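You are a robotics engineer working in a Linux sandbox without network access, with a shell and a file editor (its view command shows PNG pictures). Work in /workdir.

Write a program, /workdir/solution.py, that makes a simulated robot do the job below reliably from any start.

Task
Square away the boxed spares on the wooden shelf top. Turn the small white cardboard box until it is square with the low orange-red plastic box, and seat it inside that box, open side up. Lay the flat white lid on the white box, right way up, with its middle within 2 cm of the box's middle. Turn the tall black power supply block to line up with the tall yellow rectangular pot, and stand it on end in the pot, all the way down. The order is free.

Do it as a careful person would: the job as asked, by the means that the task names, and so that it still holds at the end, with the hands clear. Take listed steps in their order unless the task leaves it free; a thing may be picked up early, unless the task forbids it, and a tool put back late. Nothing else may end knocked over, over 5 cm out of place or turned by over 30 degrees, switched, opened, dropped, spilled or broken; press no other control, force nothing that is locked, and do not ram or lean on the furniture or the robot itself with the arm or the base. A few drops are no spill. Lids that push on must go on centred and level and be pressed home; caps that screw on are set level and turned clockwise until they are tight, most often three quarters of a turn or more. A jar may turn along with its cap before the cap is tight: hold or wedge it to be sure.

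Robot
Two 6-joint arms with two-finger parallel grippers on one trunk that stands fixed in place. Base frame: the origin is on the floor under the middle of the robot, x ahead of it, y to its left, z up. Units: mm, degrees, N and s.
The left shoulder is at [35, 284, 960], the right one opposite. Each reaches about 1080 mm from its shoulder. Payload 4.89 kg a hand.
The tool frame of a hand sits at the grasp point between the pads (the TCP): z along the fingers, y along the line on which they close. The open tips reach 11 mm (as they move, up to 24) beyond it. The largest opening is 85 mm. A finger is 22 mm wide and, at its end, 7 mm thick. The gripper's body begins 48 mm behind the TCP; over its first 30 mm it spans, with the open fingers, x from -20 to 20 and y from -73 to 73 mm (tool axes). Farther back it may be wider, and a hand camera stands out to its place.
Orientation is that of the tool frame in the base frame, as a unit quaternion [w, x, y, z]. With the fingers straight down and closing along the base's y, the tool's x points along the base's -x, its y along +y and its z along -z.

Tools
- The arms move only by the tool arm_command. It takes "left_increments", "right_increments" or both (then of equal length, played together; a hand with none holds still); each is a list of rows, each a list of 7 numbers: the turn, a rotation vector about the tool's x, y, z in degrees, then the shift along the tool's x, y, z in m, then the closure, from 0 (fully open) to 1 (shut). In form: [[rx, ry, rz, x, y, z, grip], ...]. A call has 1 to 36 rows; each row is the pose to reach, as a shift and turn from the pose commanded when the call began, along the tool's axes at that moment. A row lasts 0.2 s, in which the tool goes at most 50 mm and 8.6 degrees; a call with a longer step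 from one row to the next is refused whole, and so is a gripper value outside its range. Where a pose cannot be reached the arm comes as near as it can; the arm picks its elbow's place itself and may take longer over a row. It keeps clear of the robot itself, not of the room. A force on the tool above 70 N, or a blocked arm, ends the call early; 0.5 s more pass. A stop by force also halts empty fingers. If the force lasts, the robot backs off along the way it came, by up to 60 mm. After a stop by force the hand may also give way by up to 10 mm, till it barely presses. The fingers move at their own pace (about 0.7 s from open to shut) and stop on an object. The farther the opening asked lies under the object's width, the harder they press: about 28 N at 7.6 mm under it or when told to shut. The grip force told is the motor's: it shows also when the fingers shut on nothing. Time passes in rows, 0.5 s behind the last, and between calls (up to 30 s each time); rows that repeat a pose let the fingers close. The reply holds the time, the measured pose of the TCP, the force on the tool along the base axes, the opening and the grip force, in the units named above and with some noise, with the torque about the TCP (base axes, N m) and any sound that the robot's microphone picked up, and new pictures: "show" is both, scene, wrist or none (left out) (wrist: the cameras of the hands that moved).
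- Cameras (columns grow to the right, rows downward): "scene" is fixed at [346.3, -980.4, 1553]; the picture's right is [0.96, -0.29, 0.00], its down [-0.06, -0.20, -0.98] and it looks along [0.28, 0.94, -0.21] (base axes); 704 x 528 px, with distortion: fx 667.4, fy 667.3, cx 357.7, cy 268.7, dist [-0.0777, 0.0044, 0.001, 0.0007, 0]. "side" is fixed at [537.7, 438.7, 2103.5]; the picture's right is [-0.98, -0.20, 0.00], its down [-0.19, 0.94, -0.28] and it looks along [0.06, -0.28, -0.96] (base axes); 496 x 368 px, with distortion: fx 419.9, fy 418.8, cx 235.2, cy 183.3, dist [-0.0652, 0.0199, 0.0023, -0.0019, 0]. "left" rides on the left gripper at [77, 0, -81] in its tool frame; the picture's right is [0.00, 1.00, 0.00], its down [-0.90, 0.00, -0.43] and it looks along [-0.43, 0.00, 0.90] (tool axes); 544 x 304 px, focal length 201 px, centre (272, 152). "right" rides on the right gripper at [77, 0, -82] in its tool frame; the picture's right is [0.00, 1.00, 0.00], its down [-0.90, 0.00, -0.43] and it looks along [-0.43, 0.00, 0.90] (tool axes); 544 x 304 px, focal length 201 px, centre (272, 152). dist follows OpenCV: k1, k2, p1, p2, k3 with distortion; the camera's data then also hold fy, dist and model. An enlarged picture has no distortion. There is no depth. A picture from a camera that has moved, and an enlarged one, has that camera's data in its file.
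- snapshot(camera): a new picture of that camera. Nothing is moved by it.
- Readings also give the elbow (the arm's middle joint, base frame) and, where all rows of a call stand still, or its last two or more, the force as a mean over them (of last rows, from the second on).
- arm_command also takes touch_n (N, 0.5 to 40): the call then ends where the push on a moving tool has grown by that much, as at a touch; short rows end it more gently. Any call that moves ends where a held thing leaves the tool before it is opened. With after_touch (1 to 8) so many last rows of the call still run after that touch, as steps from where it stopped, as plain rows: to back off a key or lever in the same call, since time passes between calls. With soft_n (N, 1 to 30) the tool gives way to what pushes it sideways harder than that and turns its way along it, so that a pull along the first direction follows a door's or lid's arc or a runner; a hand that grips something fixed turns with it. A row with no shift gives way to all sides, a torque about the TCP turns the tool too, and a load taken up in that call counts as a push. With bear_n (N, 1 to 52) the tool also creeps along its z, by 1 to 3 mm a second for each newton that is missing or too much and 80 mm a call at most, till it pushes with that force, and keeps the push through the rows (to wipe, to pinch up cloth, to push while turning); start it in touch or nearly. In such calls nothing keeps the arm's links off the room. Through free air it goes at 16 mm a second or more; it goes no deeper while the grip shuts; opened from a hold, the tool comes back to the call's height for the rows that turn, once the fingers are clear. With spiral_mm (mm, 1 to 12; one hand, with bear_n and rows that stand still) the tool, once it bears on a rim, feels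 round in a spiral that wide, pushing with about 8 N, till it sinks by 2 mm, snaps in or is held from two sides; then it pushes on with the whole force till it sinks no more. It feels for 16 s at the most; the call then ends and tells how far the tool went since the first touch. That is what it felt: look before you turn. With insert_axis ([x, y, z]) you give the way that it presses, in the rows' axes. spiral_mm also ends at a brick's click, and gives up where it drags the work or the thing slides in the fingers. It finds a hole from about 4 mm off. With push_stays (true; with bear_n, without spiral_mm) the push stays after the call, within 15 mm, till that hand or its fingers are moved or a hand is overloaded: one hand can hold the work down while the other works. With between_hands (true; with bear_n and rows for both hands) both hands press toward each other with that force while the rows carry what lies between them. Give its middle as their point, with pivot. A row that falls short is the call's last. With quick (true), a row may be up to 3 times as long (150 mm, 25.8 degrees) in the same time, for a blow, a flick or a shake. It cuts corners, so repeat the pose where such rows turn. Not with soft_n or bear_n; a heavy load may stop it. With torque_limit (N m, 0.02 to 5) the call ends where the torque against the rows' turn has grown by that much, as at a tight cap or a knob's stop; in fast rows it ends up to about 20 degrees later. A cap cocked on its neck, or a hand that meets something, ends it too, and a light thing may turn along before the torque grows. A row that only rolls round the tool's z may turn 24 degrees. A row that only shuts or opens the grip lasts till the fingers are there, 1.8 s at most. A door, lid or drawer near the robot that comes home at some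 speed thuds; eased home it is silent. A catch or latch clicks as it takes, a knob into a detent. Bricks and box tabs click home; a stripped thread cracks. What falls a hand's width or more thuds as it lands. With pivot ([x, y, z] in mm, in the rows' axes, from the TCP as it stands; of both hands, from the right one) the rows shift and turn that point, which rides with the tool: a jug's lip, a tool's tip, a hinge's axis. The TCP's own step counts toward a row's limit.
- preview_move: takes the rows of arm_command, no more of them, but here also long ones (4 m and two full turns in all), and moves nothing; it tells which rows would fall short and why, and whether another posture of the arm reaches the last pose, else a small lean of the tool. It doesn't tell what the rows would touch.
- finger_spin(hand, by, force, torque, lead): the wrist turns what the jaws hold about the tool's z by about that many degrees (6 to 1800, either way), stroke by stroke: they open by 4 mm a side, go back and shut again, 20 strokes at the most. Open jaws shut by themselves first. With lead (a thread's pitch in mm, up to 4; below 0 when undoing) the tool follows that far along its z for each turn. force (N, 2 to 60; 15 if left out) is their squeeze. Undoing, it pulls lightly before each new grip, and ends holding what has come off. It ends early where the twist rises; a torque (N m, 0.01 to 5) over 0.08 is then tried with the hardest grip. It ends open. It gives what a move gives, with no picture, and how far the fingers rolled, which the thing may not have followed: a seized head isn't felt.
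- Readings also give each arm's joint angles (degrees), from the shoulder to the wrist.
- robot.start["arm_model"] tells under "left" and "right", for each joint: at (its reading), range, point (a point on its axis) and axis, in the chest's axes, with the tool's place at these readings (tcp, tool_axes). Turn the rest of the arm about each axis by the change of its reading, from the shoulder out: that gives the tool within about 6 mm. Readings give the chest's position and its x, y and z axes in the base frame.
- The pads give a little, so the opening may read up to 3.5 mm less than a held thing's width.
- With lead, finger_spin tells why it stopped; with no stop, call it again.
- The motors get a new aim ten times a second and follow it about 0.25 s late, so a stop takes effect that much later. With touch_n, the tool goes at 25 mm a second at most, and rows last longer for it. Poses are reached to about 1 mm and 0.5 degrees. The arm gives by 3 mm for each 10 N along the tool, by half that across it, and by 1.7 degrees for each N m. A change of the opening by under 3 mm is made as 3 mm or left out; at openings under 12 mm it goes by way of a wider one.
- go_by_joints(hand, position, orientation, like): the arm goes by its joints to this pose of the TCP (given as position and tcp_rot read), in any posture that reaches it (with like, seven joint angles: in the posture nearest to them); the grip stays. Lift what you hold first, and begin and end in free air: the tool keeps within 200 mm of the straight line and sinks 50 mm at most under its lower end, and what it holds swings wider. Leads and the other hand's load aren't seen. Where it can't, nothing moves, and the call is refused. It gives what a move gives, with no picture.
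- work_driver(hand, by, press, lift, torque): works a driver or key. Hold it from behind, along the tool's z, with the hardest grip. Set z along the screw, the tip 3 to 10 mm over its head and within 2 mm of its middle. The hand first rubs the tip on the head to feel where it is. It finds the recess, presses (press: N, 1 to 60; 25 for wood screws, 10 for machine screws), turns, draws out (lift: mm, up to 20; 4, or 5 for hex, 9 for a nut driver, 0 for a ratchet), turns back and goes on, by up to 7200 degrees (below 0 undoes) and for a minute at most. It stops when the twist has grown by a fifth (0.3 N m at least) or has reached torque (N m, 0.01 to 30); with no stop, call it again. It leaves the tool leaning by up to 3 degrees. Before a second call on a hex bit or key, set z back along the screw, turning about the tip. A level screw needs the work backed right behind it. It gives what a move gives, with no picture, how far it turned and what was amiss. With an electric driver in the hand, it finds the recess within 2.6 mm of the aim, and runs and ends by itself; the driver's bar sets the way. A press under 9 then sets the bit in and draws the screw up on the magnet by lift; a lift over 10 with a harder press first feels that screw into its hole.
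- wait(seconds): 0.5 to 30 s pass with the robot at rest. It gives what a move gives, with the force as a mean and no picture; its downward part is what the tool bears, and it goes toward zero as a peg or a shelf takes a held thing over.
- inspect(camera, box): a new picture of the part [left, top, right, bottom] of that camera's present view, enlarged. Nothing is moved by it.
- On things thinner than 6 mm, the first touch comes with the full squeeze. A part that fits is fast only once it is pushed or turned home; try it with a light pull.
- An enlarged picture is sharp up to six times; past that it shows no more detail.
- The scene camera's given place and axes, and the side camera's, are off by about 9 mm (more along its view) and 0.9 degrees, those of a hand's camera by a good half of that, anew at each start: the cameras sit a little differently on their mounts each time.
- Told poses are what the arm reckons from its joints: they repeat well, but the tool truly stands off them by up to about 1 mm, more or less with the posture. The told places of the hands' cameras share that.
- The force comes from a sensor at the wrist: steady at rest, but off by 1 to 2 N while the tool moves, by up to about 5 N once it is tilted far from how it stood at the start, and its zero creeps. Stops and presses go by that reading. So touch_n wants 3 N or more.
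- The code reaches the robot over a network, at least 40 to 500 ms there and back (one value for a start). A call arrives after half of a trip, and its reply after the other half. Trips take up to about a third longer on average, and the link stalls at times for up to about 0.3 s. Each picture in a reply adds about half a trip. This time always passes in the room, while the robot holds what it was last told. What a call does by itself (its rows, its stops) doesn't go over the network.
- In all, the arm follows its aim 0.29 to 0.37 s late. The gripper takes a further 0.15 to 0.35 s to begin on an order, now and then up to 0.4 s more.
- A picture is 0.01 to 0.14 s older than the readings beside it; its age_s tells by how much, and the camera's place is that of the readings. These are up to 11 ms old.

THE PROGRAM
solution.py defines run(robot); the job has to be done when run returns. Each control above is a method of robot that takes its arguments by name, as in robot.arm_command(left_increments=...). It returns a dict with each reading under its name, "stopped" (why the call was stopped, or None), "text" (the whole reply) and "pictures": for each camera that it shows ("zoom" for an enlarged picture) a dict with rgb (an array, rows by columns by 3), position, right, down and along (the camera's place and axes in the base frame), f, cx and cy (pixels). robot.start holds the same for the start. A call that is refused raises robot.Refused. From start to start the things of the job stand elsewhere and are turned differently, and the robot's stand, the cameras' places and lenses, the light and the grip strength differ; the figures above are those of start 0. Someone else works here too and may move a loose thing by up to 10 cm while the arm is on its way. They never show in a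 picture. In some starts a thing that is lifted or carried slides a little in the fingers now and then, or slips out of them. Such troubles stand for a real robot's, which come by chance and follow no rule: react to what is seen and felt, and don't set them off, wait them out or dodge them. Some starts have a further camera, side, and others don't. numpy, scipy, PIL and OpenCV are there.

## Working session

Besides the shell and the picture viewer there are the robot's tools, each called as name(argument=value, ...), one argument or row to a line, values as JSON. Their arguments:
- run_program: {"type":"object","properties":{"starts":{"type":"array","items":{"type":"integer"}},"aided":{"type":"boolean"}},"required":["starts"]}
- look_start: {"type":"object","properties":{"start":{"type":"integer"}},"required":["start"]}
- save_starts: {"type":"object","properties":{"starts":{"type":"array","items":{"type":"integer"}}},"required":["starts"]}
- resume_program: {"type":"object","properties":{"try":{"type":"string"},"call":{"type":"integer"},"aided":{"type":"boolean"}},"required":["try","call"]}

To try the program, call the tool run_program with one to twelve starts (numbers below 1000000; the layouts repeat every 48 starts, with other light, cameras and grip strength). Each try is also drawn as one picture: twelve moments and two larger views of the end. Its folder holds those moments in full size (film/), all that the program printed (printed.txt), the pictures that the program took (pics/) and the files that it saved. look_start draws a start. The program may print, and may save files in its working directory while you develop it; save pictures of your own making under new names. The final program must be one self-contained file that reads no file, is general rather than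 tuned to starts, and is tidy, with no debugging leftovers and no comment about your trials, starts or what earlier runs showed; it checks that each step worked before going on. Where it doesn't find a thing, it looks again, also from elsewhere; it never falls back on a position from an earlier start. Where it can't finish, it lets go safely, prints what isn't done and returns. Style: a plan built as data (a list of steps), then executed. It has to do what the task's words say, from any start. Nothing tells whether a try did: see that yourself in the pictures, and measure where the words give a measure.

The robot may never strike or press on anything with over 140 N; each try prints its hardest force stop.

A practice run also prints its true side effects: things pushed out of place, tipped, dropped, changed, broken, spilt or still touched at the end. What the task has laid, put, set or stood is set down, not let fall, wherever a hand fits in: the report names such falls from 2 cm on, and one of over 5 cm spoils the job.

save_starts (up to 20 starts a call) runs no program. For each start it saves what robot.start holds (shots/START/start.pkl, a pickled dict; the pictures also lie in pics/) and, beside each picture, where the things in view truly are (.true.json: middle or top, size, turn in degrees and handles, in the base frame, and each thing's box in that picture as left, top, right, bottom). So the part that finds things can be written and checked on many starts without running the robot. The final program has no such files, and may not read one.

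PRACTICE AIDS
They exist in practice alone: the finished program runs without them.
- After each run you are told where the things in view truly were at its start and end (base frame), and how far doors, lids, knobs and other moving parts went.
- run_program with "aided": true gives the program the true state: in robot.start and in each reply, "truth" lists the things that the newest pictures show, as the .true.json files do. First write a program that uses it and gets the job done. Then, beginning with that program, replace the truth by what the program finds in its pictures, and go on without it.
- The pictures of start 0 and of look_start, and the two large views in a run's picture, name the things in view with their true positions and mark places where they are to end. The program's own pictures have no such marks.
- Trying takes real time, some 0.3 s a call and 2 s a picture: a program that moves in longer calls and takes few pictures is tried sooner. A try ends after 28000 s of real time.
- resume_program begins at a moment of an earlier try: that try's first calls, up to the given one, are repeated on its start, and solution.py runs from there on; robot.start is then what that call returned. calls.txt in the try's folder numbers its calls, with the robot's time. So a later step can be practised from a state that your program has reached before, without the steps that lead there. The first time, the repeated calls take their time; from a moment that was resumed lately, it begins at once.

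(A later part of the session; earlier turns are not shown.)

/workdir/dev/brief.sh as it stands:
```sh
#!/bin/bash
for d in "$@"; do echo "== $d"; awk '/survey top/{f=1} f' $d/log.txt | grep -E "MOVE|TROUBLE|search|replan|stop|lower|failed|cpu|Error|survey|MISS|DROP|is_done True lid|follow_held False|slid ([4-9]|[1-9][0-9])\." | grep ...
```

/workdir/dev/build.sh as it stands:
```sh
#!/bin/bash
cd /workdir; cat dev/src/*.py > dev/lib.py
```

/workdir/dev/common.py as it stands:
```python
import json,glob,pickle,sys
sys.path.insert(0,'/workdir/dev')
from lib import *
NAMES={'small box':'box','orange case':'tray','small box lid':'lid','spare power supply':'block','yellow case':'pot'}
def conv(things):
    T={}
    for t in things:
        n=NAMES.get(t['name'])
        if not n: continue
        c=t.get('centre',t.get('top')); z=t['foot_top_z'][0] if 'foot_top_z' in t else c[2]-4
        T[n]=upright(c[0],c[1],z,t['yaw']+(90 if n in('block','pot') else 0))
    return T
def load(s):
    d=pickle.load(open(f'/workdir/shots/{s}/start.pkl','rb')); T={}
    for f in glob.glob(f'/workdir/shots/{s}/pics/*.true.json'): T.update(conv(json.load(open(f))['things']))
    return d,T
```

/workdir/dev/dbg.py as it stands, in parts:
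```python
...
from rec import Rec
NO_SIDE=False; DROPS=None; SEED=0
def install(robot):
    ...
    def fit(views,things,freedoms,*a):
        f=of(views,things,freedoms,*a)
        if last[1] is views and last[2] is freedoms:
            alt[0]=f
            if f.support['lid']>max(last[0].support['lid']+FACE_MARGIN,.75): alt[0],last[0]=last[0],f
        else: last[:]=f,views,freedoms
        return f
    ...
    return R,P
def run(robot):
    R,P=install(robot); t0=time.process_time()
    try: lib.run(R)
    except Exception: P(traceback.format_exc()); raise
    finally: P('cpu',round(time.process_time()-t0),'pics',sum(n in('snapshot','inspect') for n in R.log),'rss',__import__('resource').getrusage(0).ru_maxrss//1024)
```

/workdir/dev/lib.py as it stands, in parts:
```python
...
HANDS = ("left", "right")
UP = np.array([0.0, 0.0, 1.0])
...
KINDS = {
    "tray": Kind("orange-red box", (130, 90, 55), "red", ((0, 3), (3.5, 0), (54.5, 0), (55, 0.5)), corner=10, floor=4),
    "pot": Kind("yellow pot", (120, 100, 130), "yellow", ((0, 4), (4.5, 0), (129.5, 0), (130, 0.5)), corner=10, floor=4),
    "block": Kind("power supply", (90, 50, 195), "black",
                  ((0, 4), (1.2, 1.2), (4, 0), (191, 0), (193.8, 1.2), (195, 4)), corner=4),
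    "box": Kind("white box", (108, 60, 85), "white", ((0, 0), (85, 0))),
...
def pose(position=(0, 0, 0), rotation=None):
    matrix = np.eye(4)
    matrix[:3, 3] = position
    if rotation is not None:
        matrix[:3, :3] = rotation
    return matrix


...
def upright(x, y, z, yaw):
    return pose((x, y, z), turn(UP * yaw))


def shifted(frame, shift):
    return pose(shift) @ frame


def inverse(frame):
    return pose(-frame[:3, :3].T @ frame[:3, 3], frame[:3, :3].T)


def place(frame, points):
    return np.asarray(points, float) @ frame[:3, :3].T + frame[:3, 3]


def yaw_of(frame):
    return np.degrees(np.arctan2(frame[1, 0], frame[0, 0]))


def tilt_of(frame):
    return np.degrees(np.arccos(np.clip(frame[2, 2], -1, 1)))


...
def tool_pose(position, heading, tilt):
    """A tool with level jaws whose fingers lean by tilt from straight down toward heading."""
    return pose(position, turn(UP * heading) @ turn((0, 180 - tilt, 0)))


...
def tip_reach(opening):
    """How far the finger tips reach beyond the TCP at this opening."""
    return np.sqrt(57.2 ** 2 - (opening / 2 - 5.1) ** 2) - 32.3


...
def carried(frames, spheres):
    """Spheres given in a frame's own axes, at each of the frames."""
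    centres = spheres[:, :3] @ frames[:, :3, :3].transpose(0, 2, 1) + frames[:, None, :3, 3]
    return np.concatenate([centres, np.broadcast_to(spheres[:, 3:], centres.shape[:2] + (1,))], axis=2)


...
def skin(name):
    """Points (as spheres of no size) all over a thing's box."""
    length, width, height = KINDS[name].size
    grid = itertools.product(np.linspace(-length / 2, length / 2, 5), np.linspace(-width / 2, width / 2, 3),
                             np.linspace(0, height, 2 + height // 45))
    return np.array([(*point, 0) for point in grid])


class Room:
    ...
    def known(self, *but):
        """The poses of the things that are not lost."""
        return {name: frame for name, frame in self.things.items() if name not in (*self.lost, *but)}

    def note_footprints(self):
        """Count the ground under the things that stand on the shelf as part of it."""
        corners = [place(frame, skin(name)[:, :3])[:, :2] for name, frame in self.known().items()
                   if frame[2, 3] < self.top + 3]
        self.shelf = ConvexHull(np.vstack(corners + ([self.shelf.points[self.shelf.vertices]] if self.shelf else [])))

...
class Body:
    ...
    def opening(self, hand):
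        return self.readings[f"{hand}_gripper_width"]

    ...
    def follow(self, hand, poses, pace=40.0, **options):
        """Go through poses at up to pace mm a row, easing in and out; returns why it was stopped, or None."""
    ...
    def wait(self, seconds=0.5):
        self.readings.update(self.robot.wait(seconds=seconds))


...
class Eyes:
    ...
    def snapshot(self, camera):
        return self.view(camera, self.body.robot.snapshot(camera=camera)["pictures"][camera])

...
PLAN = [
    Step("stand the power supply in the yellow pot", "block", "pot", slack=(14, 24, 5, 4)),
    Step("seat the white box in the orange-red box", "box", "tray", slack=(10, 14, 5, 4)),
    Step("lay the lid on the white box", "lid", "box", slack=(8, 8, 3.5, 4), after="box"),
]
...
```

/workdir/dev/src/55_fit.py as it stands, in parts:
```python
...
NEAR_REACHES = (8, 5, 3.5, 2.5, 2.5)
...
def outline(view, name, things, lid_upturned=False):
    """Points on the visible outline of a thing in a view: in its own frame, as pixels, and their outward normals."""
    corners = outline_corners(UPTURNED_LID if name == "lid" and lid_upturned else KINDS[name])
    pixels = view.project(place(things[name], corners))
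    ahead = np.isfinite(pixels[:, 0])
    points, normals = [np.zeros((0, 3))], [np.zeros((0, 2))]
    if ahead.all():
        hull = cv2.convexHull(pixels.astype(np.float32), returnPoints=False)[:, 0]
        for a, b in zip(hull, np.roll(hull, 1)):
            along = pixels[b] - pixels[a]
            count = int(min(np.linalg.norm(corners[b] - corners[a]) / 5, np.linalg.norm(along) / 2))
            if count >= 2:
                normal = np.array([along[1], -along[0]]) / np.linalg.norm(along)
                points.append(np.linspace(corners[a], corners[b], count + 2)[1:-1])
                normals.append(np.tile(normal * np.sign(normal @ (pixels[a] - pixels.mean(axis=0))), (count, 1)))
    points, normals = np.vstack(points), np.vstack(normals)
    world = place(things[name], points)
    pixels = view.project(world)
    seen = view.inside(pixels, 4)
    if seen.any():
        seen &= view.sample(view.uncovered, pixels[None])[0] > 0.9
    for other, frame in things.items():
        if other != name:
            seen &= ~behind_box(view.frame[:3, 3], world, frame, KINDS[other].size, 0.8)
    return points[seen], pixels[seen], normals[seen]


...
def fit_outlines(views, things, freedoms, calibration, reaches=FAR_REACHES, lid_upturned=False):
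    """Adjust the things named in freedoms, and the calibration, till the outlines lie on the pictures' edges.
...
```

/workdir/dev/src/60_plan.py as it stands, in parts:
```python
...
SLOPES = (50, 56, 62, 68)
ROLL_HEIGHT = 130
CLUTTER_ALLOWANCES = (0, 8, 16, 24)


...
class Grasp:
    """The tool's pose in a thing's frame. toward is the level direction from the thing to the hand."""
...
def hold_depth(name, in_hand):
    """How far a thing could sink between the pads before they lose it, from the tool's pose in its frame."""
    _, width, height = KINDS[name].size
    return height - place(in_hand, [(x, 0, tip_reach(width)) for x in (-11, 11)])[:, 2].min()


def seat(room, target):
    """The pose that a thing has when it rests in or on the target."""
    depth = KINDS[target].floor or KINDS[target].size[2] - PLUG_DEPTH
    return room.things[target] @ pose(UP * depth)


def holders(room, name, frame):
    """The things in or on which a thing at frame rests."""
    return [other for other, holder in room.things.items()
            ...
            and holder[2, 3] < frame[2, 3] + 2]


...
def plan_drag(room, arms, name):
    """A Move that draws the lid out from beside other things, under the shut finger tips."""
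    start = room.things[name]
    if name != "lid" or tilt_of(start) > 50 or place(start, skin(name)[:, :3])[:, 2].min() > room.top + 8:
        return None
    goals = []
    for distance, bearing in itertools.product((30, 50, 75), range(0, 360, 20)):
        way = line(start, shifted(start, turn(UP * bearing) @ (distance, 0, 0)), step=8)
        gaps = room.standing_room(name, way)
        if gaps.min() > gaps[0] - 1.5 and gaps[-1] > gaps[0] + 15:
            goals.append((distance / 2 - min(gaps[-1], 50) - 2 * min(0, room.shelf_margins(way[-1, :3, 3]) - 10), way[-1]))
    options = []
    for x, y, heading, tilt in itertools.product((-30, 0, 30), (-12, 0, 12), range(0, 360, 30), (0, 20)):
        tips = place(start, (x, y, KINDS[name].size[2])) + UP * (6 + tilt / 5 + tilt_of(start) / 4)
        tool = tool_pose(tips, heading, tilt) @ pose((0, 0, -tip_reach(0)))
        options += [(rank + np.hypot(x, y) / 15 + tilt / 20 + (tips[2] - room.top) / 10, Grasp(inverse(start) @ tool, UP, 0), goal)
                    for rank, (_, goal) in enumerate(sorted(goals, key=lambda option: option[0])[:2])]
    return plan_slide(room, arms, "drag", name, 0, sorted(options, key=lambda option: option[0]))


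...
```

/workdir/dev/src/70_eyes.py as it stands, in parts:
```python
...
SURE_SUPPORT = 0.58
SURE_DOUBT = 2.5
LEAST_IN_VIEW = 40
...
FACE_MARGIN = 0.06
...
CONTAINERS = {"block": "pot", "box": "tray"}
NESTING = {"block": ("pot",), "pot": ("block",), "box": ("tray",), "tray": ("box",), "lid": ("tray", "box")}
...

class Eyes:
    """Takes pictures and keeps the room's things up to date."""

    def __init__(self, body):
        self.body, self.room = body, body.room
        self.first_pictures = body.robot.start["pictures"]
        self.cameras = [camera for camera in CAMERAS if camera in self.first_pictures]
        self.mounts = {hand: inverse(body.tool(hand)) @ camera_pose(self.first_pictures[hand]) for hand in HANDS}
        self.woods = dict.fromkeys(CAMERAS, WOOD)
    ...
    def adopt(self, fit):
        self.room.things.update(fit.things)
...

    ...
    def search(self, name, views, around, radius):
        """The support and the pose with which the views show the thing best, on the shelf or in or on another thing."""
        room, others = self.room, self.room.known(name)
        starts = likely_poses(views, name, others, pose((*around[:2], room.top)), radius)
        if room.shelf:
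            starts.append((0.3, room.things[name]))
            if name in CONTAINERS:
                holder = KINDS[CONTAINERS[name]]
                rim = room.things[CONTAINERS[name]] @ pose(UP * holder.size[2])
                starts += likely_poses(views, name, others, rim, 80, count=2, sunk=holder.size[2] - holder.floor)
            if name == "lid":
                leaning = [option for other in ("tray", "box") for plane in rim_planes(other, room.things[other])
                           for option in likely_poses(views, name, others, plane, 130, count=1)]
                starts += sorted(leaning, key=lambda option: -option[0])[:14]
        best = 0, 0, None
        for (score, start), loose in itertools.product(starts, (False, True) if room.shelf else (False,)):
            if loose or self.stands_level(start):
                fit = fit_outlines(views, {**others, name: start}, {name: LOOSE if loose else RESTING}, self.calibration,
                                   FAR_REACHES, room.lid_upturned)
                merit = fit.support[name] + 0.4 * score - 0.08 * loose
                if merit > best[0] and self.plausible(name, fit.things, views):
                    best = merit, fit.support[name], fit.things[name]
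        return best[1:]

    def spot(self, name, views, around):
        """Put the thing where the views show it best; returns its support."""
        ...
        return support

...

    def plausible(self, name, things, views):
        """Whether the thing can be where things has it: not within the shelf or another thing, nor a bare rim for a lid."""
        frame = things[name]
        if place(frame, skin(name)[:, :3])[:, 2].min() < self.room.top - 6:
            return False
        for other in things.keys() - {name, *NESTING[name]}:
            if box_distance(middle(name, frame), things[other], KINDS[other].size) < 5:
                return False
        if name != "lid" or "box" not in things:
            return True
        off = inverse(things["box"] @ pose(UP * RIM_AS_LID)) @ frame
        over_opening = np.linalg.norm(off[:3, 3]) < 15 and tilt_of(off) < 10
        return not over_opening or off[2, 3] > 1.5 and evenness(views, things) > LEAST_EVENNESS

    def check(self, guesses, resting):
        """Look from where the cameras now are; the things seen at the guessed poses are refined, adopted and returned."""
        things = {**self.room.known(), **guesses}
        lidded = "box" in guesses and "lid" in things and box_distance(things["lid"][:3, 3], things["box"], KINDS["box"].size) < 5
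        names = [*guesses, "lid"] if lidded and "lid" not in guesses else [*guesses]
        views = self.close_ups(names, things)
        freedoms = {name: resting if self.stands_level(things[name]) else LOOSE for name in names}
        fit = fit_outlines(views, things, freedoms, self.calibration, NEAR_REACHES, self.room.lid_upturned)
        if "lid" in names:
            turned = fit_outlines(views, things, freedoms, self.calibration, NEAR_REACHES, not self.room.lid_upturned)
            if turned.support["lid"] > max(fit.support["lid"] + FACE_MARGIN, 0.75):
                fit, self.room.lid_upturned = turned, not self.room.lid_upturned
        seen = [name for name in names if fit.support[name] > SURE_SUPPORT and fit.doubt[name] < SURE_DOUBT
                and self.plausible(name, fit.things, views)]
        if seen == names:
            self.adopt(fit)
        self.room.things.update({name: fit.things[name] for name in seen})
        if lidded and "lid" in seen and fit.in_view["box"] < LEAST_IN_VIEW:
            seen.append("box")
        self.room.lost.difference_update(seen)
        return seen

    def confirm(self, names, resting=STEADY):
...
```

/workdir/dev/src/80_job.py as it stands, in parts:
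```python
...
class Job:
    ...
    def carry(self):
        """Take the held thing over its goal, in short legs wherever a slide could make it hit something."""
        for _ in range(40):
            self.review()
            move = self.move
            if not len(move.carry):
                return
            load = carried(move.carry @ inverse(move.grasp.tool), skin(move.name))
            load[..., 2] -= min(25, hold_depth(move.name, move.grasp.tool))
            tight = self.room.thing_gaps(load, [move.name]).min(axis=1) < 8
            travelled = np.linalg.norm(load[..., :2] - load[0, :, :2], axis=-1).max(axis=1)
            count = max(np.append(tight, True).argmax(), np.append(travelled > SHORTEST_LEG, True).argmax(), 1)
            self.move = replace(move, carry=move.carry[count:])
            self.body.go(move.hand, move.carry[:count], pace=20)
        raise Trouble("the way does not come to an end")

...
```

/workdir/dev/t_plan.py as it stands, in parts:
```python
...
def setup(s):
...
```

```bash
cd /workdir/dev; cp -r src src_bak1; python3 - <<'E'
import re
def sub(f,a,b):
    s=open('src/'+f).read(); assert s.count(a)==1,(f,a,s.count(a)); open('src/'+f,'w').write(s.replace(a,b))
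# 1 sag
sub('80_job.py','''            load = carried(move.carry @ inverse(move.grasp.tool), skin(move.name))
            load[..., 2] -= min(25, hold_depth(move.name, move.grasp.tool))
''','''            load = carried(move.carry @ inverse(move.grasp.tool), skin(move.name))
            load[..., 2] = np.maximum(load[..., 2] - possible_sag(move.name, move.grasp.tool), self.room.top + 5)
''')
sub('60_plan.py','''def seat(room, target):''','''def possible_sag(name, in_hand):
    """How far each point of a held thing's skin could sink if it slid or swung in the fingers."""
    levers = np.abs(skin(name)[:, 0] - in_hand[0, 3])
    return np.maximum(min(25, hold_depth(name, in_hand)), levers * (0.8 if name == "lid" else 0.3))


def seat(room, target):''')
# 2 lid as occluder
sub('55_fit.py','''KINDS[other].size, 0.8)''','''KINDS[other].size, 3 if other == "lid" else 0.8)''')
sub('70_eyes.py','''            if turned.support["lid"] > max(fit.support["lid"] + FACE_MARGIN, 0.75):
                fit, self.room.lid_upturned = turned, not self.room.lid_upturned
        seen = [name for name in names if fit.support[name] > SURE_SUPPORT and fit.doubt[name] < SURE_DOUBT
                and self.plausible(name, fit.things, views)]
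        if seen == names:
            self.adopt(fit)
        self.room.things.update({name: fit.things[name] for name in seen})
        if lidded and "lid" in seen and fit.in_view["box"] < LEAST_IN_VIEW:
            seen.append("box")
        self.room.lost.difference_update(seen)
        return seen
''','''            if turned.support["lid"] > max(fit.support["lid"] + FACE_MARGIN, 0.75) and turned.doubt["lid"] < SURE_DOUBT:
                fit, room.lid_upturned = turned, not room.lid_upturned
        seen = [name for name in names if fit.support[name] > SURE_SUPPORT and fit.doubt[name] < SURE_DOUBT
                and self.plausible(name, fit.things, views)]
        if seen == names:
            self.adopt(fit)
        room.things.update({name: self.settled(name, fit.things[name]) for name in seen})
        if lidded and "lid" in seen and "box" not in seen:
            off = inverse(seat(room, "box")) @ room.things["lid"]
            if fit.in_view["box"] < LEAST_IN_VIEW or np.linalg.norm(off[:3, 3]) < 5 and tilt_of(off) < 4:
                seen.append("box")
        room.lost.difference_update(seen)
        return seen
''')
sub('70_eyes.py','''        things = {**self.room.known(), **guesses}
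        lidded''','''        room = self.room
        things = {**room.known(), **guesses}
        lidded''')
sub('70_eyes.py','''NEAR_REACHES, self.room.lid_upturned)
        if "lid" in names:
            turned = fit_outlines(views, things, freedoms, self.calibration, NEAR_REACHES, not self.room.lid_upturned)''','''NEAR_REACHES, room.lid_upturned)
        if "lid" in names:
            turned = fit_outlines(views, things, freedoms, self.calibration, NEAR_REACHES, not room.lid_upturned)''')
sub('70_eyes.py','''    def plausible(self''','''    def settled(self, name, frame):
        """The pose made level and put on the shelf or on its container's floor, where it very nearly stands so."""
        room, level = self.room, self.room.top
        if CONTAINERS.get(name) in holders(room, name, frame):
            level += KINDS[CONTAINERS[name]].floor
        if name != "lid" and tilt_of(frame) < 3 and abs(frame[2, 3] - level) < 6:
            return upright(*frame[:2, 3], level, yaw_of(frame))
        return frame

    def plausible(self''')
sub('70_eyes.py','best = merit, fit.support[name], fit.things[name]','best = merit, fit.support[name], self.settled(name, fit.things[name])')
# 3 steep lid
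sub('60_plan.py','''    """A Move that draws the lid out from beside other things, under the shut finger tips."""
    start = room.things[name]
    if name != "lid" or tilt_of(start) > 50 or place(start, skin(name)[:, :3])[:, 2].min() > room.top + 8:
        return None
''','''    """A Move that draws the lid out from beside other things under the shut finger tips; a steep lid by its top edge."""
    start, size = room.things[name], KINDS[name].size
    if name != "lid" or place(start, skin(name)[:, :3])[:, 2].min() > room.top + 8:
        return None
    spots = np.array(list(itertools.product((-30, 0, 30), (-12, 0, 12), size[2:])), float)
    headroom = 6 + tilt_of(start) / 4
    if tilt_of(start) > STEEP:
        uphill = np.abs(start[2, :2]).argmax()
        spots[:, uphill], spots[:, 2], headroom = np.copysign(size[uphill] / 2, start[2, uphill]), size[2] / 2, 12
''')
sub('60_plan.py','''    for x, y, heading, tilt in itertools.product((-30, 0, 30), (-12, 0, 12), range(0, 360, 30), (0, 20)):
        tips = place(start, (x, y, KINDS[name].size[2])) + UP * (6 + tilt / 5 + tilt_of(start) / 4)
        tool = tool_pose(tips, heading, tilt) @ pose((0, 0, -tip_reach(0)))
        options += [(rank + np.hypot(x, y) / 15 + tilt / 20 + (tips[2] - room.top) / 10, Grasp(inverse(start) @ tool, UP, 0), goal)
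                    for rank, (_, goal) in enumerate(sorted(goals, key=lambda option: option[0])[:2])]
''','''    for spot, heading, tilt in itertools.product(np.unique(spots, axis=0), range(0, 360, 30), (0, 20)):
        tips = place(start, spot) + UP * (headroom + tilt / 5)
        grasp = Grasp(inverse(start) @ tool_pose(tips, heading, tilt) @ pose((0, 0, -tip_reach(0))), UP, 0)
        cost = np.hypot(*spot[:2]) / 15 + tilt / 20 + (tips[2] - room.top) / 10
        options += [(cost + rank, grasp, goal) for rank, (_, goal) in enumerate(sorted(goals, key=lambda option: option[0])[:2])]
''')
sub('60_plan.py','ROLL_HEIGHT = 130\n','ROLL_HEIGHT = 130\nSTEEP = 50\n')
E
./build.sh; awk '/survey top/{f=1} f' ../runs/024_start12/log.txt | cut -c1-200 | tail -22; cat ../solution.py; cat t_turn.py
```

```text
#97 is_done True box true [1.  0.2 0. ] y0 t0 seen [-0.7  0.1 -0.1] t0.0
#102 check ok llrsd lid s0.79/192.0 d1.0(1.4 1.1 0.5 y-0.0 t0.0/0) box s0.92/134.0 d0.7(0.8 -0.4 1.8 y-0.0 t0.1/0) ev0.88 alt0.79
#102 is_done False lid true [ -35.9 -368.6  -81. ] y-16 t0 seen [ 35.9 370.3 -82.1] t0.1
MOVE lift lid  tilt 0 box r t0 b0 z21 l0 h36 e56 c2.1 allow 0
#109 check ok lrsd lid s0.89/207.0 d0.7(1.0 0.6 0.6 y0.1 t0.0/0) ev0.91 alt0.70
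#113 check ok lrs lid s0.83/149.0 d0.8(0.8 0.8 0.7 y0.1 t0.1/0) ev0.74 alt0.56
DROP at [  0. -34.  36.] -> [ -8. -55. -52.] tilt 85 yaw -4
#123 carry TROUBLE dropped
#131 check MISS {'lid'} lrsd lid s0.34/55.0 d3.6(-13.1 -17.1 -23.8 y0.7 t0.0/85) box s0.93/156.0 d0.7(0.6 -0.3 1.7 y-0.1 t0.1/0) ev1.00 alt0.57
#136 check ok lrd lid s0.71/78.0 d1.7(-13.9 -15.0 -23.7 y0.5 t0.0/85) ev1.00 alt0.67
#136 is_done False lid true [ -9.  -54.8 -82. ] y-4 t85 seen [ -1.5  37.1 -81.3] t0.1
#140 check ok lrsd box s0.93/170.0 d0.6(0.5 -0.5 1.7 y-0.1 t0.1/0) tray s0.81/167.0 d0.6(0.6 -0.1 1.5 y-0.7 t0.1/0)
#140 is_done True box true [1.  0.2 0. ] y0 t0 seen [-0.9  0.2 -0.3] t0.0
#144 check ok lrsd lid s0.74/79.0 d1.1(-7.0 -17.1 -23.6 y0.5 t0.0/85) box s0.94/170.0 d0.6(0.5 -0.5 1.7 y-0.1 t0.1/0) ev1.00 alt0.62
#144 is_done False lid true [ -9.  -54.8 -82. ] y-4 t85 seen [  5.7  36.9 -81.3] t0.1
#148 check ok lrsd box s0.93/170.0 d0.6(0.5 -0.4 1.7 y-0.1 t0.1/0) tray s0.83/167.0 d0.7(0.6 -0.0 1.5 y-0.7 t0.1/0)
#148 is_done True box true [1.  0.2 0. ] y0 t0 seen [-0.9  0.2 -0.3] t0.0
#152 check ok lrsd lid s0.74/79.0 d1.1(-7.3 -17.0 -23.6 y0.5 t0.0/85) box s0.93/171.0 d0.6(0.5 -0.4 1.7 y-0.1 t0.1/0) ev1.00 alt0.69
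#152 is_done False lid true [ -9.  -54.8 -82. ] y-4 t85 seen [  5.5  36.9 -81.3] t0.1
#156 check ok lrsd box s0.93/170.0 d0.7(0.5 -0.4 1.7 y-0.1 t0.1/0) tray s0.82/167.0 d0.7(0.6 0.0 1.6 y-0.7 t0.1/0)
#156 is_done True box true [1.  0.2 0. ] y0 t0 seen [-0.9  0.2 -0.4] t0.0
cpu 60 pics 104 rss 274
import sys; sys.path.insert(0,'/workdir/dev')
import dbg
dbg.DROPS=('lid',2,('box','lid'),(25,125)); dbg.SEED=1
from dbg import run
from t_plan import *
rnd=np.random.default_rng(1)
for s in map(int,sys.argv[1:]):
    d,room,arms=setup(s); room.things['block']=seat(room,'pot'); room.things['box']=seat(room,'tray')
    for k in range(100):
        a=rnd.uniform(0,360); f=room.things['tray']@upright(np.cos(np.radians(a))*rnd.uniform(80,135),np.sin(np.radians(a))*rnd.uniform(70,115),0,rnd.normal(0,15))
        if 1<room.standing_room('lid',[f])[0]<40: break
    room.things['lid']=f; room.lid_upturned=True; t0=time.time(); o=f'{s} {(inverse(room.things["tray"])@f)[:2,3].round()}'
    for i in range(5):
        m=plan_next_move(room,arms,'lid','box',True); o+=' | '+(m.style if m else '')+' '+desc(m,arms)
        if m is None or m.target: break
        if m.style=='turn over': room.lid_upturned=False; o+=' tilt%.0f'%(180-tilt_of(m.descent[-1]))
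        o+=f' [{apart(room.things["lid"],m.goal)[0]:.0f}]'; room.things['lid']=m.goal
    print(o,round(time.time()-t0,1),flush=True)
```

```bash
cd /workdir/dev; python3 - <<'E'
def sub(f,a,b):
    s=open('src/'+f).read(); assert s.count(a)==1,(f,a,s.count(a)); open('src/'+f,'w').write(s.replace(a,b))
sub('70_eyes.py','''        frame = things[name]
        if place(frame, skin(name)[:, :3])[:, 2].min() < self.room.top - 6:
            return False
''','''        frame = things[name]
        points = place(frame, skin(name)[:, :3])
        if points[:, 2].min() < self.room.top - 6:
            return False
        if name == "lid" and any(through_wall(points, other, things[other]) for other in things.keys() & NESTING[name]):
            return False
''')
sub('70_eyes.py','''class Eyes:''','''def through_wall(points, container, frame):
    """Whether points lie, below a container's rim, both within it and outside it."""
    size, local = KINDS[container].size, place(inverse(frame), points)
    beyond = (np.abs(local[local[:, 2] < size[2] - 5, :2]) - np.array(size[:2]) / 2).max(axis=1)
    return (beyond < -6).any() and (beyond > 6).any()


class Eyes:''')
E
./build.sh; python3 -c "import lib"; rm -rf ../runs/00[5-9]_*/rec.pkl ../runs/01[0-5]_*/rec.pkl
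```

```text
(no output)
```

run_program(
  starts=[12],
  aided=true,
)

```text
start 12: the program ran to its end; ended at 590 s after 369 calls; force stops 0; side effects: none; picture: runs/025_start12/film.png
truly, at the start (base frame, mm): small box middle [513.0, -318.0, 1142.0], turned -108.0 degrees; orange case top [565.0, -531.0, 1104.0], turned -14.0 degrees; small box lid middle [690.0, -182.0, 1105.0], turned -30.0 degrees; spare power supply middle [419.0, -715.0, 1197.0], turned -18.0 degrees; yellow case top [546.0, -675.0, 1104.0], turned -6.0 degrees; plastic box middle [565.0, -531.0, 1127.0], turned -14.0 degrees
truly, at the end (base frame, mm): small box middle [565.0, -531.0, 1146.0], turned 166.0 degrees; orange case top [565.0, -531.0, 1104.0], turned -14.0 degrees; small box lid middle [565.0, -531.0, 1186.0], turned -15.0 degrees; spare power supply middle [419.0, -715.0, 1197.0], turned -18.0 degrees; yellow case top [546.0, -675.0, 1104.0], turned -6.0 degrees; plastic box middle [565.0, -531.0, 1127.0], turned -14.0 degrees; storage pot middle [546.0, -675.0, 1165.0], turned -6.0 degrees
lay the lid on the white box: dropped
lay the lid on the white box: dropped
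```

```bash
cd /workdir; W=200 dev/brief.sh runs/025_start12
```

```text
== runs/025_start12
#32 survey top 1100.0 t=69.1
MOVE lift box  tilt 0 tray r t5 b0 z77 l0 h79 e74 c1.3 allow 0
#90 lower [ 0.2 -0.  -0.3]
MOVE lift lid  tilt 0 box r t0 b0 z21 l0 h36 e56 c2.1 allow 0
DROP at [  1. -34.  35.] -> [ -2. -88. -77.] tilt 180 yaw 3
#123 carry TROUBLE dropped
#131 check MISS {'lid'} lrsd lid s0.05/55.0 d2.8(-10.0 -52.4 1.4) box s0.94/160.0 d0.7(1.2 -0.2 1.3) ev1.00 alt0.07
#136 check MISS {'lid'} lrd lid s0.15/73.0 d6.9(-14.3 -56.8 1.4) ev1.00 alt0.17
#140 search lid 0.86 (-0.5 2.4 1.5)
MOVE drag lid UP tilt 180 None drag right c2.0 allow 0
MOVE lift lid UP tilt 180 None r t0 b0 z21 l0 h22 e80 c0.1 allow 0
#182 follow_held True lrsd lid s0.92/139.0 d0.8(0.7 -0.2 1.2) -> (0.7 -0.2 1.2) slid 4.7 0.3
#208 lower [-0.1 -0.3  0.8]
MOVE turn over lid UP tilt 180 None r t-45 b50 z24 l112 h93 e109 c12.1 allow 0
MOVE lift lid  tilt 0 box r t0 b0 z21 l0 h36 e72 c1.1 allow 0
DROP at [ -1. -70.  36.] -> [-13. -77. -76.] tilt 0 yaw 0
#261 carry TROUBLE dropped
#269 check MISS {'lid'} lrsd lid s0.58/150.0 d1.3(-3.5 1.9 1.0) box s0.94/153.0 d0.6(1.0 -0.1 1.0) ev0.46 alt0.33
#274 check MISS {'lid'} lrd lid s0.58/154.0 d1.9(-8.0 3.0 1.0) ev0.47 alt0.29
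#278 search lid 0.94 (1.2 0.8 1.0)
MOVE drag lid  tilt 0 None drag right c2.5 allow 0
MOVE lift lid  tilt 0 box r t0 b0 z21 l0 h36 e72 c4.0 allow 0
#353 lower [-0.1  0.2  3.6]
#360 is_done True lid true [0. 0. 0.] y-1 t0 seen [-0.1  0.2 -0.1] t0.2
#367 is_done True lid true [0. 0. 0.] y-1 t0 seen [-0.1  0.2 -0.1] t0.2
cpu 34 pics 231 rss 274
```

```bash
cd /workdir; cat dev/rec.py; sed -n '120,133p' runs/024_start12/calls.txt; cat dev/t_plan.py
```

```text
import pickle
class Rec:
    """records calls and replies"""
    def __init__(s,robot):
        s.r=robot; s.start=robot.start; s.Refused=robot.Refused; s.log=['start']; s.truth=robot.start.get('truth')
        s.f=open('rec.pkl','wb'); pickle.dump(('start',{},robot.start),s.f)
    def __getattr__(s,name):
        f=getattr(s.r,name)
        def call(**k):
            out=f(**k); s.log.append(name); pickle.dump((name,k,out),s.f); s.f.flush()
            if out.get('truth') is not None: s.truth=out['truth']
            return out
        return call
120 199.1 s wait
121 199.5 s snapshot
122 200.1 s snapshot
123 200.7 s snapshot
124 202.2 s wait
125 203.7 s arm_command
126 207.0 s arm_command
127 209.9 s wait
128 210.2 s inspect
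129 210.8 s inspect
130 211.4 s inspect
131 212.0 s inspect
132 216.1 s arm_command
133 222.7 s arm_command
from surv import *
import time
def desc(m,arms):
    if m is None: return 'NONE'
    if m.descent is None: return f'{m.style} {m.hand} c{m.cost:.1f}'
    q=arms[m.hand].joints(np.vstack([m.approach,m.carry,m.descent])); G=m.grasp.tool
    t=np.degrees(np.arccos(-G[2,2]))*(1 if G[2,0]<0 else -1); hov=m.descent[0]@inverse(G)
    return f"{m.hand[0]} t{t:.0f} b{np.hypot(*G[:2,3]):.0f} z{G[2,3]:.0f} l{tilt_of(hov):.0f} h{hov[2,3]-m.goal[2,3]:.0f} e{q[:,2].min():.0f} c{m.cost:.1f}"
def setup(s):
    d,T=load(s)
    if s==11: T['pot']=upright(591,-695,1100,0)
    if s==0: T['pot']=upright(905,-5,1100,45)
    room=Room(); room.things=dict(T); H=np.zeros(GRID_SHAPE); H[-1,-1]=10; room.set_clutter(H); room.note_footprints()
    return d,room,{h:Arm(d,h) for h in HANDS}
if __name__=='__main__':
  for s in (map(int,sys.argv[1:]) if sys.argv[1:] else range(36)):
    d,room,arms=setup(s); o=f'{s:2d}'; t0=time.time()
    for n,tg in (('block','pot'),('box','tray'),('lid','box')):
        o+=' |'
        for i in range(3):
            m=plan_next_move(room,arms,n,tg,True); o+=' '+desc(m,arms)
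            if m is None or m.target: break
            o+=f' [{apart(room.things[n],m.goal)[0]:.0f},{apart(room.things[n],m.goal)[1]:.0f}]=>'; room.things[n]=m.goal
        room.things[n]=seat(room,tg)
    print(o,round(time.time()-t0,1),flush=True)
```

```bash
cd /workdir/dev; python3 - <<'E'
s=open('dbg.py').read()
s=s.replace("NO_SIDE=False;","RESUME=None; NO_SIDE=False;")
s=s.replace('''def run(robot):
    R,P=install(robot)''','''def resume(robot):
    now=robot.start; first=pickle.load(open(f'/workdir/runs/{RESUME[0]}/rec.pkl','rb'))[2]
    class Shim:
        start=first; Refused=robot.Refused
        def __getattr__(s,n): return getattr(robot,n)
    def survey(s):
        s.room.things,s.room.clutter,s.room.top,s.calibration=pickle.load(open(f'/workdir/runs/{RESUME[0]}/room.pkl','rb'))
        s.room.note_footprints(); s.body.wait()
        for c in s.cameras:
            for n,f in conv(s.body.robot.snapshot(camera=c)['truth']).items():
                s.room.things[n]=upright(*f[:2,3],s.room.top+4*(f[2,3]>1102 and n!=RESUME[2]),yaw_of(f))
        for h in HANDS:
            s.body.asked_opening[h]=min(85,s.body.opening(h)+8); s.body.follow(h,[shifted(s.body.tool(h),UP*40*(s.body.tool(h)[2,3]<1330))])
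    lib.Eyes.survey=survey; lib.PLAN[:]=[st for st in lib.PLAN if st.thing in RESUME[1]]
    return Shim()
def run(robot):
    if RESUME: robot=resume(robot)
    R,P=install(robot)''')
open('dbg.py','w').write(s)
E
cat > ../solution.py <<'E'
import sys; sys.path.insert(0,'/workdir/dev')
import dbg
dbg.RESUME=('024_start12',('box','lid'),'lid')
from dbg import run
E
```

```text
(no output)
```

resume_program(
  try="024_start12",
  call=123,
  aided=true,
)

```text
start 12: the program ran to its end; ended at 528 s after 211 calls; force stops 0; side effects: none; picture: runs/026_start12/film.png
truly, at the start (base frame, mm): small box middle [513.0, -318.0, 1142.0], turned -108.0 degrees; orange case top [565.0, -531.0, 1104.0], turned -14.0 degrees; small box lid middle [690.0, -182.0, 1105.0], turned -30.0 degrees; spare power supply middle [419.0, -715.0, 1197.0], turned -18.0 degrees; yellow case top [546.0, -675.0, 1104.0], turned -6.0 degrees; plastic box middle [565.0, -531.0, 1127.0], turned -14.0 degrees
truly, at the end (base frame, mm): small box middle [566.0, -532.0, 1146.0], turned 166.0 degrees; orange case top [565.0, -532.0, 1104.0], turned -15.0 degrees; small box lid middle [566.0, -532.0, 1186.0], turned -14.0 degrees; spare power supply middle [419.0, -715.0, 1197.0], turned -18.0 degrees; yellow case top [546.0, -675.0, 1104.0], turned -6.0 degrees; plastic box middle [565.0, -532.0, 1127.0], turned -15.0 degrees; storage pot middle [546.0, -675.0, 1165.0], turned -6.0 degrees
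```

```bash
cd /workdir; cut -c1-190 runs/026_start12/log.txt | grep -v follow_held | head -40
```

```text
#7 survey top 1100.0 t=207.3
#11 check ok lrsd box s0.94/159.0 d0.7(0.8 -0.6 0.9 y0.1 t0.0/0) tray s0.88/161.0 d0.8(1.1 0.3 0.4 y-0.3 t0.0/0)
#11 is_done True box true [1.  0.2 0. ] y0 t0 seen [ 0.9 -0.6  0. ] t0.0
#15 check MISS {'lid'} lrsd lid s0.04/72.0 d20.3(-2.2 0.7 -24.4 y-0.4 t0.0/85) box s0.94/160.0 d0.7(0.8 -0.4 1.0 y0.0 t0.0/0) ev0.18 alt0.04
#20 check MISS {'lid'} lrd lid s0.06/94.0 d20.1(1.3 -0.5 -24.5 y-5.2 t0.0/85) ev0.40 alt0.04
#24 search lid 0.78 (3.4 -3.1 0.5 y2.0 t76.7/85)
#28 check ok lrsd lid s0.79/146.0 d1.7(5.0 -0.1 -3.5 y0.6 t84.8/85) ev1.00 UP alt0.69
#28 is_done False lid true [ -9.  -54.8 -82. ] y-4 t85 seen [-12.7 -50.6 -55.4] t84.8
MOVE drag lid UP tilt 85 None drag right c13.5 allow 0
#35 check ok lrsd lid s0.80/161.0 d1.3(4.5 0.0 -3.3 y0.5 t84.8/85) ev0.62 UP alt0.83
#40 check ok lrsd lid s0.77/144.0 d1.3(4.6 0.0 -3.2 y0.5 t84.7/85) ev0.61 UP alt0.83
#50 check MISS {'lid'} lrsd lid s0.58/178.0 d1.3(3.7 17.4 15.1 y0.3 t84.5/180) box s0.93/129.0 d0.8(0.8 -0.1 0.9 y-0.5 t0.0/0) ev0.45 UP alt0.50
#56 check MISS {'lid'} lrsd lid s0.41/179.0 d1.7(2.0 19.3 22.1 y0.4 t77.6/180) ev0.35 UP alt0.39
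#60 search lid 0.94 (1.2 -0.2 1.0 y0.4 t0.0/180)
#63 check ok lrd lid s0.93/166.0 d0.9(1.0 0.2 1.0 y0.3 t0.0/180) ev0.48 UP alt0.76
#63 is_done False lid true [  1.2 -79.1 -81. ] y2 t180 seen [  1.7 -79.4 -80.9] t0.0
MOVE drag lid UP tilt 180 None drag right c2.8 allow 0
#69 check ok lrd lid s0.89/121.0 d0.8(0.9 0.7 1.0 y0.3 t0.0/180) ev0.49 UP alt0.60
#73 check ok lrd lid s0.88/96.0 d0.8(0.8 0.7 1.1 y0.3 t0.0/180) ev0.51 UP alt0.52
#84 check ok lrsdd lid s0.88/161.0 d0.7(1.3 0.9 3.3 y0.3 t0.0/180) box s0.93/135.0 d0.7(0.7 -0.1 0.9 y-0.4 t0.0/0) ev0.89 UP alt0.50
#84 is_done False lid true [  21.  -121.5  -81. ] y2 t180 seen [  21.5 -122.5  -78.6] t0.0
MOVE lift lid UP tilt 180 None r t0 b0 z21 l0 h22 e84 c2.5 allow 0
#90 check ok lrd lid s0.94/154.0 d0.7(0.7 0.5 3.1 y0.2 t0.0/180) ev0.83 UP alt0.83
#94 check ok lrd lid s0.94/147.0 d0.8(0.4 0.5 3.0 y0.2 t0.0/180) ev0.80 UP alt0.62
     #113 stop stopped in row 10 (right hand): the force on the tool changed by as much as
#113 lower [-0.5  0.4  0.9]
#121 check ok lrsdd lid s0.88/153.0 d0.7(1.1 0.0 -0.1 y0.4 t0.0/180) box s0.91/131.0 d0.7(0.6 0.0 1.0 y-0.5 t0.0/0) ev0.88 UP alt0.87
#121 is_done False lid true [  30.9 -161.3  -81. ] y-18 t180 seen [  31.9 -161.2  -80.8] t0.0
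MOVE turn over lid UP tilt 180 None r t-45 b50 z24 l112 h93 e110 c10.6 allow 0
#128 check ok lrd lid s0.94/166.0 d0.7(0.6 0.7 -0.3 y0.3 t0.0/180) ev0.85 UP alt0.79
#131 check ok rd lid s0.90/123.0 d0.7(0.4 1.0 -0.4 y0.3 t0.0/180) ev0.86 UP alt0.91
#146 check ok lrsdd lid s0.95/198.0 d0.6(0.8 0.6 0.8 y-0.2 t0.0/0) box s0.78/131.0 d0.7(0.3 0.3 0.8 y-0.4 t0.0/0) ev0.88 alt0.53
#146 is_done False lid true [  22.7 -165.4  -81. ] y-22 t0 seen [  23.5 -165.6  -80.7] t0.0
MOVE lift lid  tilt 0 box r t0 b0 z21 l0 h36 e69 c1.2 allow 0
#153 check ok lrsd lid s0.92/161.0 d0.6(0.8 0.4 0.9 y-0.1 t0.0/0) ev0.89 alt0.41
#157 check ok lrd lid s0.89/125.0 d0.7(0.7 0.5 1.0 y-0.1 t0.0/0) ev0.79 alt0.53
     #192 stop stopped in row 12 (right hand): the force on the tool changed by as much as
#195 lower [ 0.3 -0.1  3.8]
#202 check ok lrsd lid s0.88/186.0 d0.8(0.8 0.2 0.9 y-0.4 t0.1/0) box s0.55/12.0 d7.6(1.0 -0.9 0.8 y1.6 t0.0/0) ev0.83 alt0.75
#202 is_done True lid true [0. 0. 0.] y0 t0 seen [-0.2  0.   0.1] t0.1
```

```bash
cd /workdir/dev; python3 - <<'E'
def sub(f,a,b):
    s=open('src/'+f).read(); assert s.count(a)==1,(f,a,s.count(a)); open('src/'+f,'w').write(s.replace(a,b))
sub('70_eyes.py','''        """The pose made level and put on the shelf or on its container's floor, where it very nearly stands so."""
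        room, level = self.room, self.room.top
        if CONTAINERS.get(name) in holders(room, name, frame):
            level += KINDS[CONTAINERS[name]].floor
        if name != "lid" and tilt_of(frame) < 3 and abs(frame[2, 3] - level) < 6:
''','''        """The pose made level and put on the shelf or on a container's floor, where it very nearly stands so."""
        floors = [KINDS[other].floor for other in holders(self.room, name, frame) if not KINDS[name].floor]
        level = self.room.top + max(floors, default=0)
        if tilt_of(frame) < 3 and abs(frame[2, 3] - level) < 6:
''')
E
./build.sh; cd ..; for r in 020_start66 020_start2 015_start18; do echo == $r; awk '/survey top/{f=1} f' runs/$r/log.txt | grep -E "MOVE|follow_held|TROUBLE|lower" | sed -E 's/follow_held [A-Za-z]* [a-z]* ([a-z]*) .* ->/\1/' | head -24 | cut -c1-120; done
```

```text
== 020_start66
MOVE block pot r t60 b18 z183 l0 h154 e16 c16.4 allow 0
#70 block (0.3 -0.0 -0.8 y-0.3 t0.3/0) slid 0.8 0.4
#76 block (0.1 -0.2 -0.8 y3.2 t0.0/0) slid 32.4 0.9
#76 carry TROUBLE the power supply has slid too far in the fingers
#82 block (-1.1 -0.1 -0.7 y2.7 t0.1/0) slid 0.7 0.5
#87 block (-0.8 0.6 -0.7 y2.4 t0.1/0) slid 0.5 0.2
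#91 block (-0.5 0.0 0.0 y2.0 t0.1/0) slid 0.3 0.3
#96 block (-0.7 -0.1 -0.2 y1.7 t0.1/0) slid 0.9 0.3
#101 block (-1.5 0.4 0.5 y1.4 t0.1/0) slid 0.2 0.3
#106 block (-1.0 0.2 0.3 y0.7 t0.5/1) slid 0.3 0.3
#107 lower [-0.2 -0.1 -0.7]
MOVE block pot r t60 b18 z183 l0 h154 e25 c6.8 allow 0
#137 block (-0.1 -0.6 0.1 y0.5 t0.3/0) slid 0.7 0.2
#144 block (-0.3 -0.5 -0.4 y0.4 t0.1/0) slid 0.2 0.1
#150 block (-0.3 -0.7 -0.1 y0.3 t0.8/1) slid 6.7 0.8
#156 block (-0.1 -0.5 -0.4 y0.3 t0.2/0) slid 0.1 0.1
#162 block (0.1 -0.4 -0.1 y-0.2 t0.3/0) slid 0.4 0.1
#168 block (-0.5 -1.0 -0.5 y-0.1 t0.3/0) slid 0.2 0.1
#174 block (-0.1 -0.8 -0.6 y-0.0 t0.4/0) slid 0.2 0.1
#176 lower [-0.5 -0.2  1.3]
MOVE box tray l t10 b0 z78 l0 h79 e34 c1.1 allow 0
#211 box (-0.6 -0.1 1.0 y0.0 t0.2/0) slid 0.4 0.5
#218 box (-0.6 0.2 0.8 y-0.1 t0.6/1) slid 0.3 0.1
#225 box (0.1 -0.7 0.8 y0.4 t0.4/0) slid 0.5 0.1
== 020_start2
MOVE block None l t60 b18 z183 l0 h22 e43 c4.2 allow 0
#70 block (-0.0 1.5 0.1 y0.7 t0.4/0) slid 1.0 0.5
#75 block (-0.9 1.3 0.5 y0.4 t0.3/0) slid 0.4 0.3
#76 lower [-0.4  0.4  0.7]
MOVE block pot r t45 b0 z183 l6 h159 e18 c7.2 allow 0
#103 block (-0.6 1.4 -0.4 y0.4 t0.2/0) slid 22.7 0.4
#103 carry TROUBLE the power supply has slid too far in the fingers
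#107 block (-0.7 1.3 -0.6 y0.4 t0.3/0) slid 0.3 0.2
#111 block (-0.7 1.5 0.2 y0.4 t0.5/0) slid 0.2 0.1
#112 lower [ 0.1  0.6 -0.1]
MOVE block pot r t45 b0 z183 l6 h159 e18 c7.2 allow 0
#138 block (-0.2 2.0 0.1 y0.8 t0.3/0) slid 1.0 0.3
#144 block (-0.8 0.9 0.2 y0.8 t0.9/1) slid 0.8 0.4
#150 block (-0.9 1.3 0.0 y-0.2 t0.2/0) slid 0.5 0.2
#156 block (-0.3 0.7 0.0 y-0.2 t1.4/1) slid 0.5 0.1
#162 block (-0.8 1.3 -0.3 y-0.5 t4.0/4) slid 0.3 0.1
#168 block (-0.3 0.6 -0.4 y0.3 t6.5/7) slid 0.3 0.1
#174 block (-0.1 1.0 -0.7 y-0.7 t0.9/1) slid 5.0 0.8
#174 lower [-0.6  0.7  7.1]
MOVE box tray l t35 b0 z79 l0 h79 e26 c2.5 allow 0
#207 box (-1.6 0.9 1.3 y-0.0 t0.1/0) slid 1.1 0.3
#213 box (0.2 1.5 0.4 y0.1 t0.6/0) slid 1.5 0.4
#219 box (-0.2 1.4 0.9 y0.1 t0.3/0) slid 0.5 0.1
#225 box (-0.5 1.7 0.7 y-0.0 t0.6/1) slid 0.2 0.2
== 015_start18
MOVE block None l t55 b20 z181 l0 h22 e32 c5.2 allow 0
#66 block (-0.1 0.3 -0.5 y0.1 t0.4/0) slid 0.9 0.4
#70 block (-1.1 0.8 -0.9 y0.0 t0.6/1) slid 0.7 0.1
#71 lower [-0.6 -0.5 -0.3]
MOVE block pot r t55 b20 z181 l0 h154 e21 c6.0 allow 0
#94 block (-0.3 -0.2 -0.4 y-1.1 t0.3/0) slid 1.0 0.1
#99 block (-1.1 1.6 6.3 y3.1 t0.7/1) slid 23.3 1.1
#104 block (-1.0 0.9 -0.4 y1.5 t2.0/2) slid 7.4 1.9
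#109 block (-1.6 0.2 -0.2 y1.3 t0.1/0) slid 0.3 0.1
#115 block (-1.7 0.5 -0.4 y0.9 t0.3/0) slid 0.6 0.1
#120 block (-0.8 0.2 -0.7 y0.3 t2.6/3) slid 1.6 2.6
#125 block (-1.1 -0.1 -0.3 y0.6 t0.4/1) slid 0.8 0.3
#126 lower TROUBLE the power supply has slipped out
#214 find_again TROUBLE cannot find the power supply
#214 is_done TROUBLE cannot find the power supply
MOVE block pot r t45 b0 z183 l6 h159 e34 c3.0 allow 0
#243 block (-1.1 0.2 0.3 y-0.3 t0.7/1) slid 1.0 0.3
#249 block (-1.2 0.4 0.5 y0.2 t6.3/6) slid 0.4 0.2
#251 lower [-0.4 -0.   0.8]
MOVE box tray l t10 b0 z78 l0 h79 e34 c1.1 allow 0
#279 box (-0.8 0.3 1.7 y0.2 t0.2/0) slid 1.3 0.3
#284 box (-0.4 -0.4 1.1 y-0.0 t0.4/0) slid 0.2 0.2
#289 box (-0.2 -0.3 1.2 y0.1 t0.4/0) slid 0.5 0.2
#294 box (-0.2 -0.3 0.8 y0.6 t0.1/0) slid 0.3 0.3
```

```bash
cd /workdir; cp dev/wrap.py solution.py; cat solution.py; cd dev; python3 -c "
from t_plan import *
d,room,arms=setup(0)
class B: pass
e=Eyes.__new__(Eyes); e.room=room
for n in KINDS: print(n,e.settled(n,shifted(room.things[n],UP*3))[:3,3])
print(e.settled('box',seat(room,'tray')@pose((1,1,3)))[:3,3])
"
```

```text
import sys; sys.path.insert(0,'/workdir/dev')
import dbg
from dbg import run
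tray [ 737.  154. 1100.]
pot [ 905.   -5. 1100.]
block [ 756.  -70. 1100.]
box [ 670.  294. 1100.]
lid [ 665.  497. 1100.]
[ 736.87674317  155.40883205 1104.        ]
```

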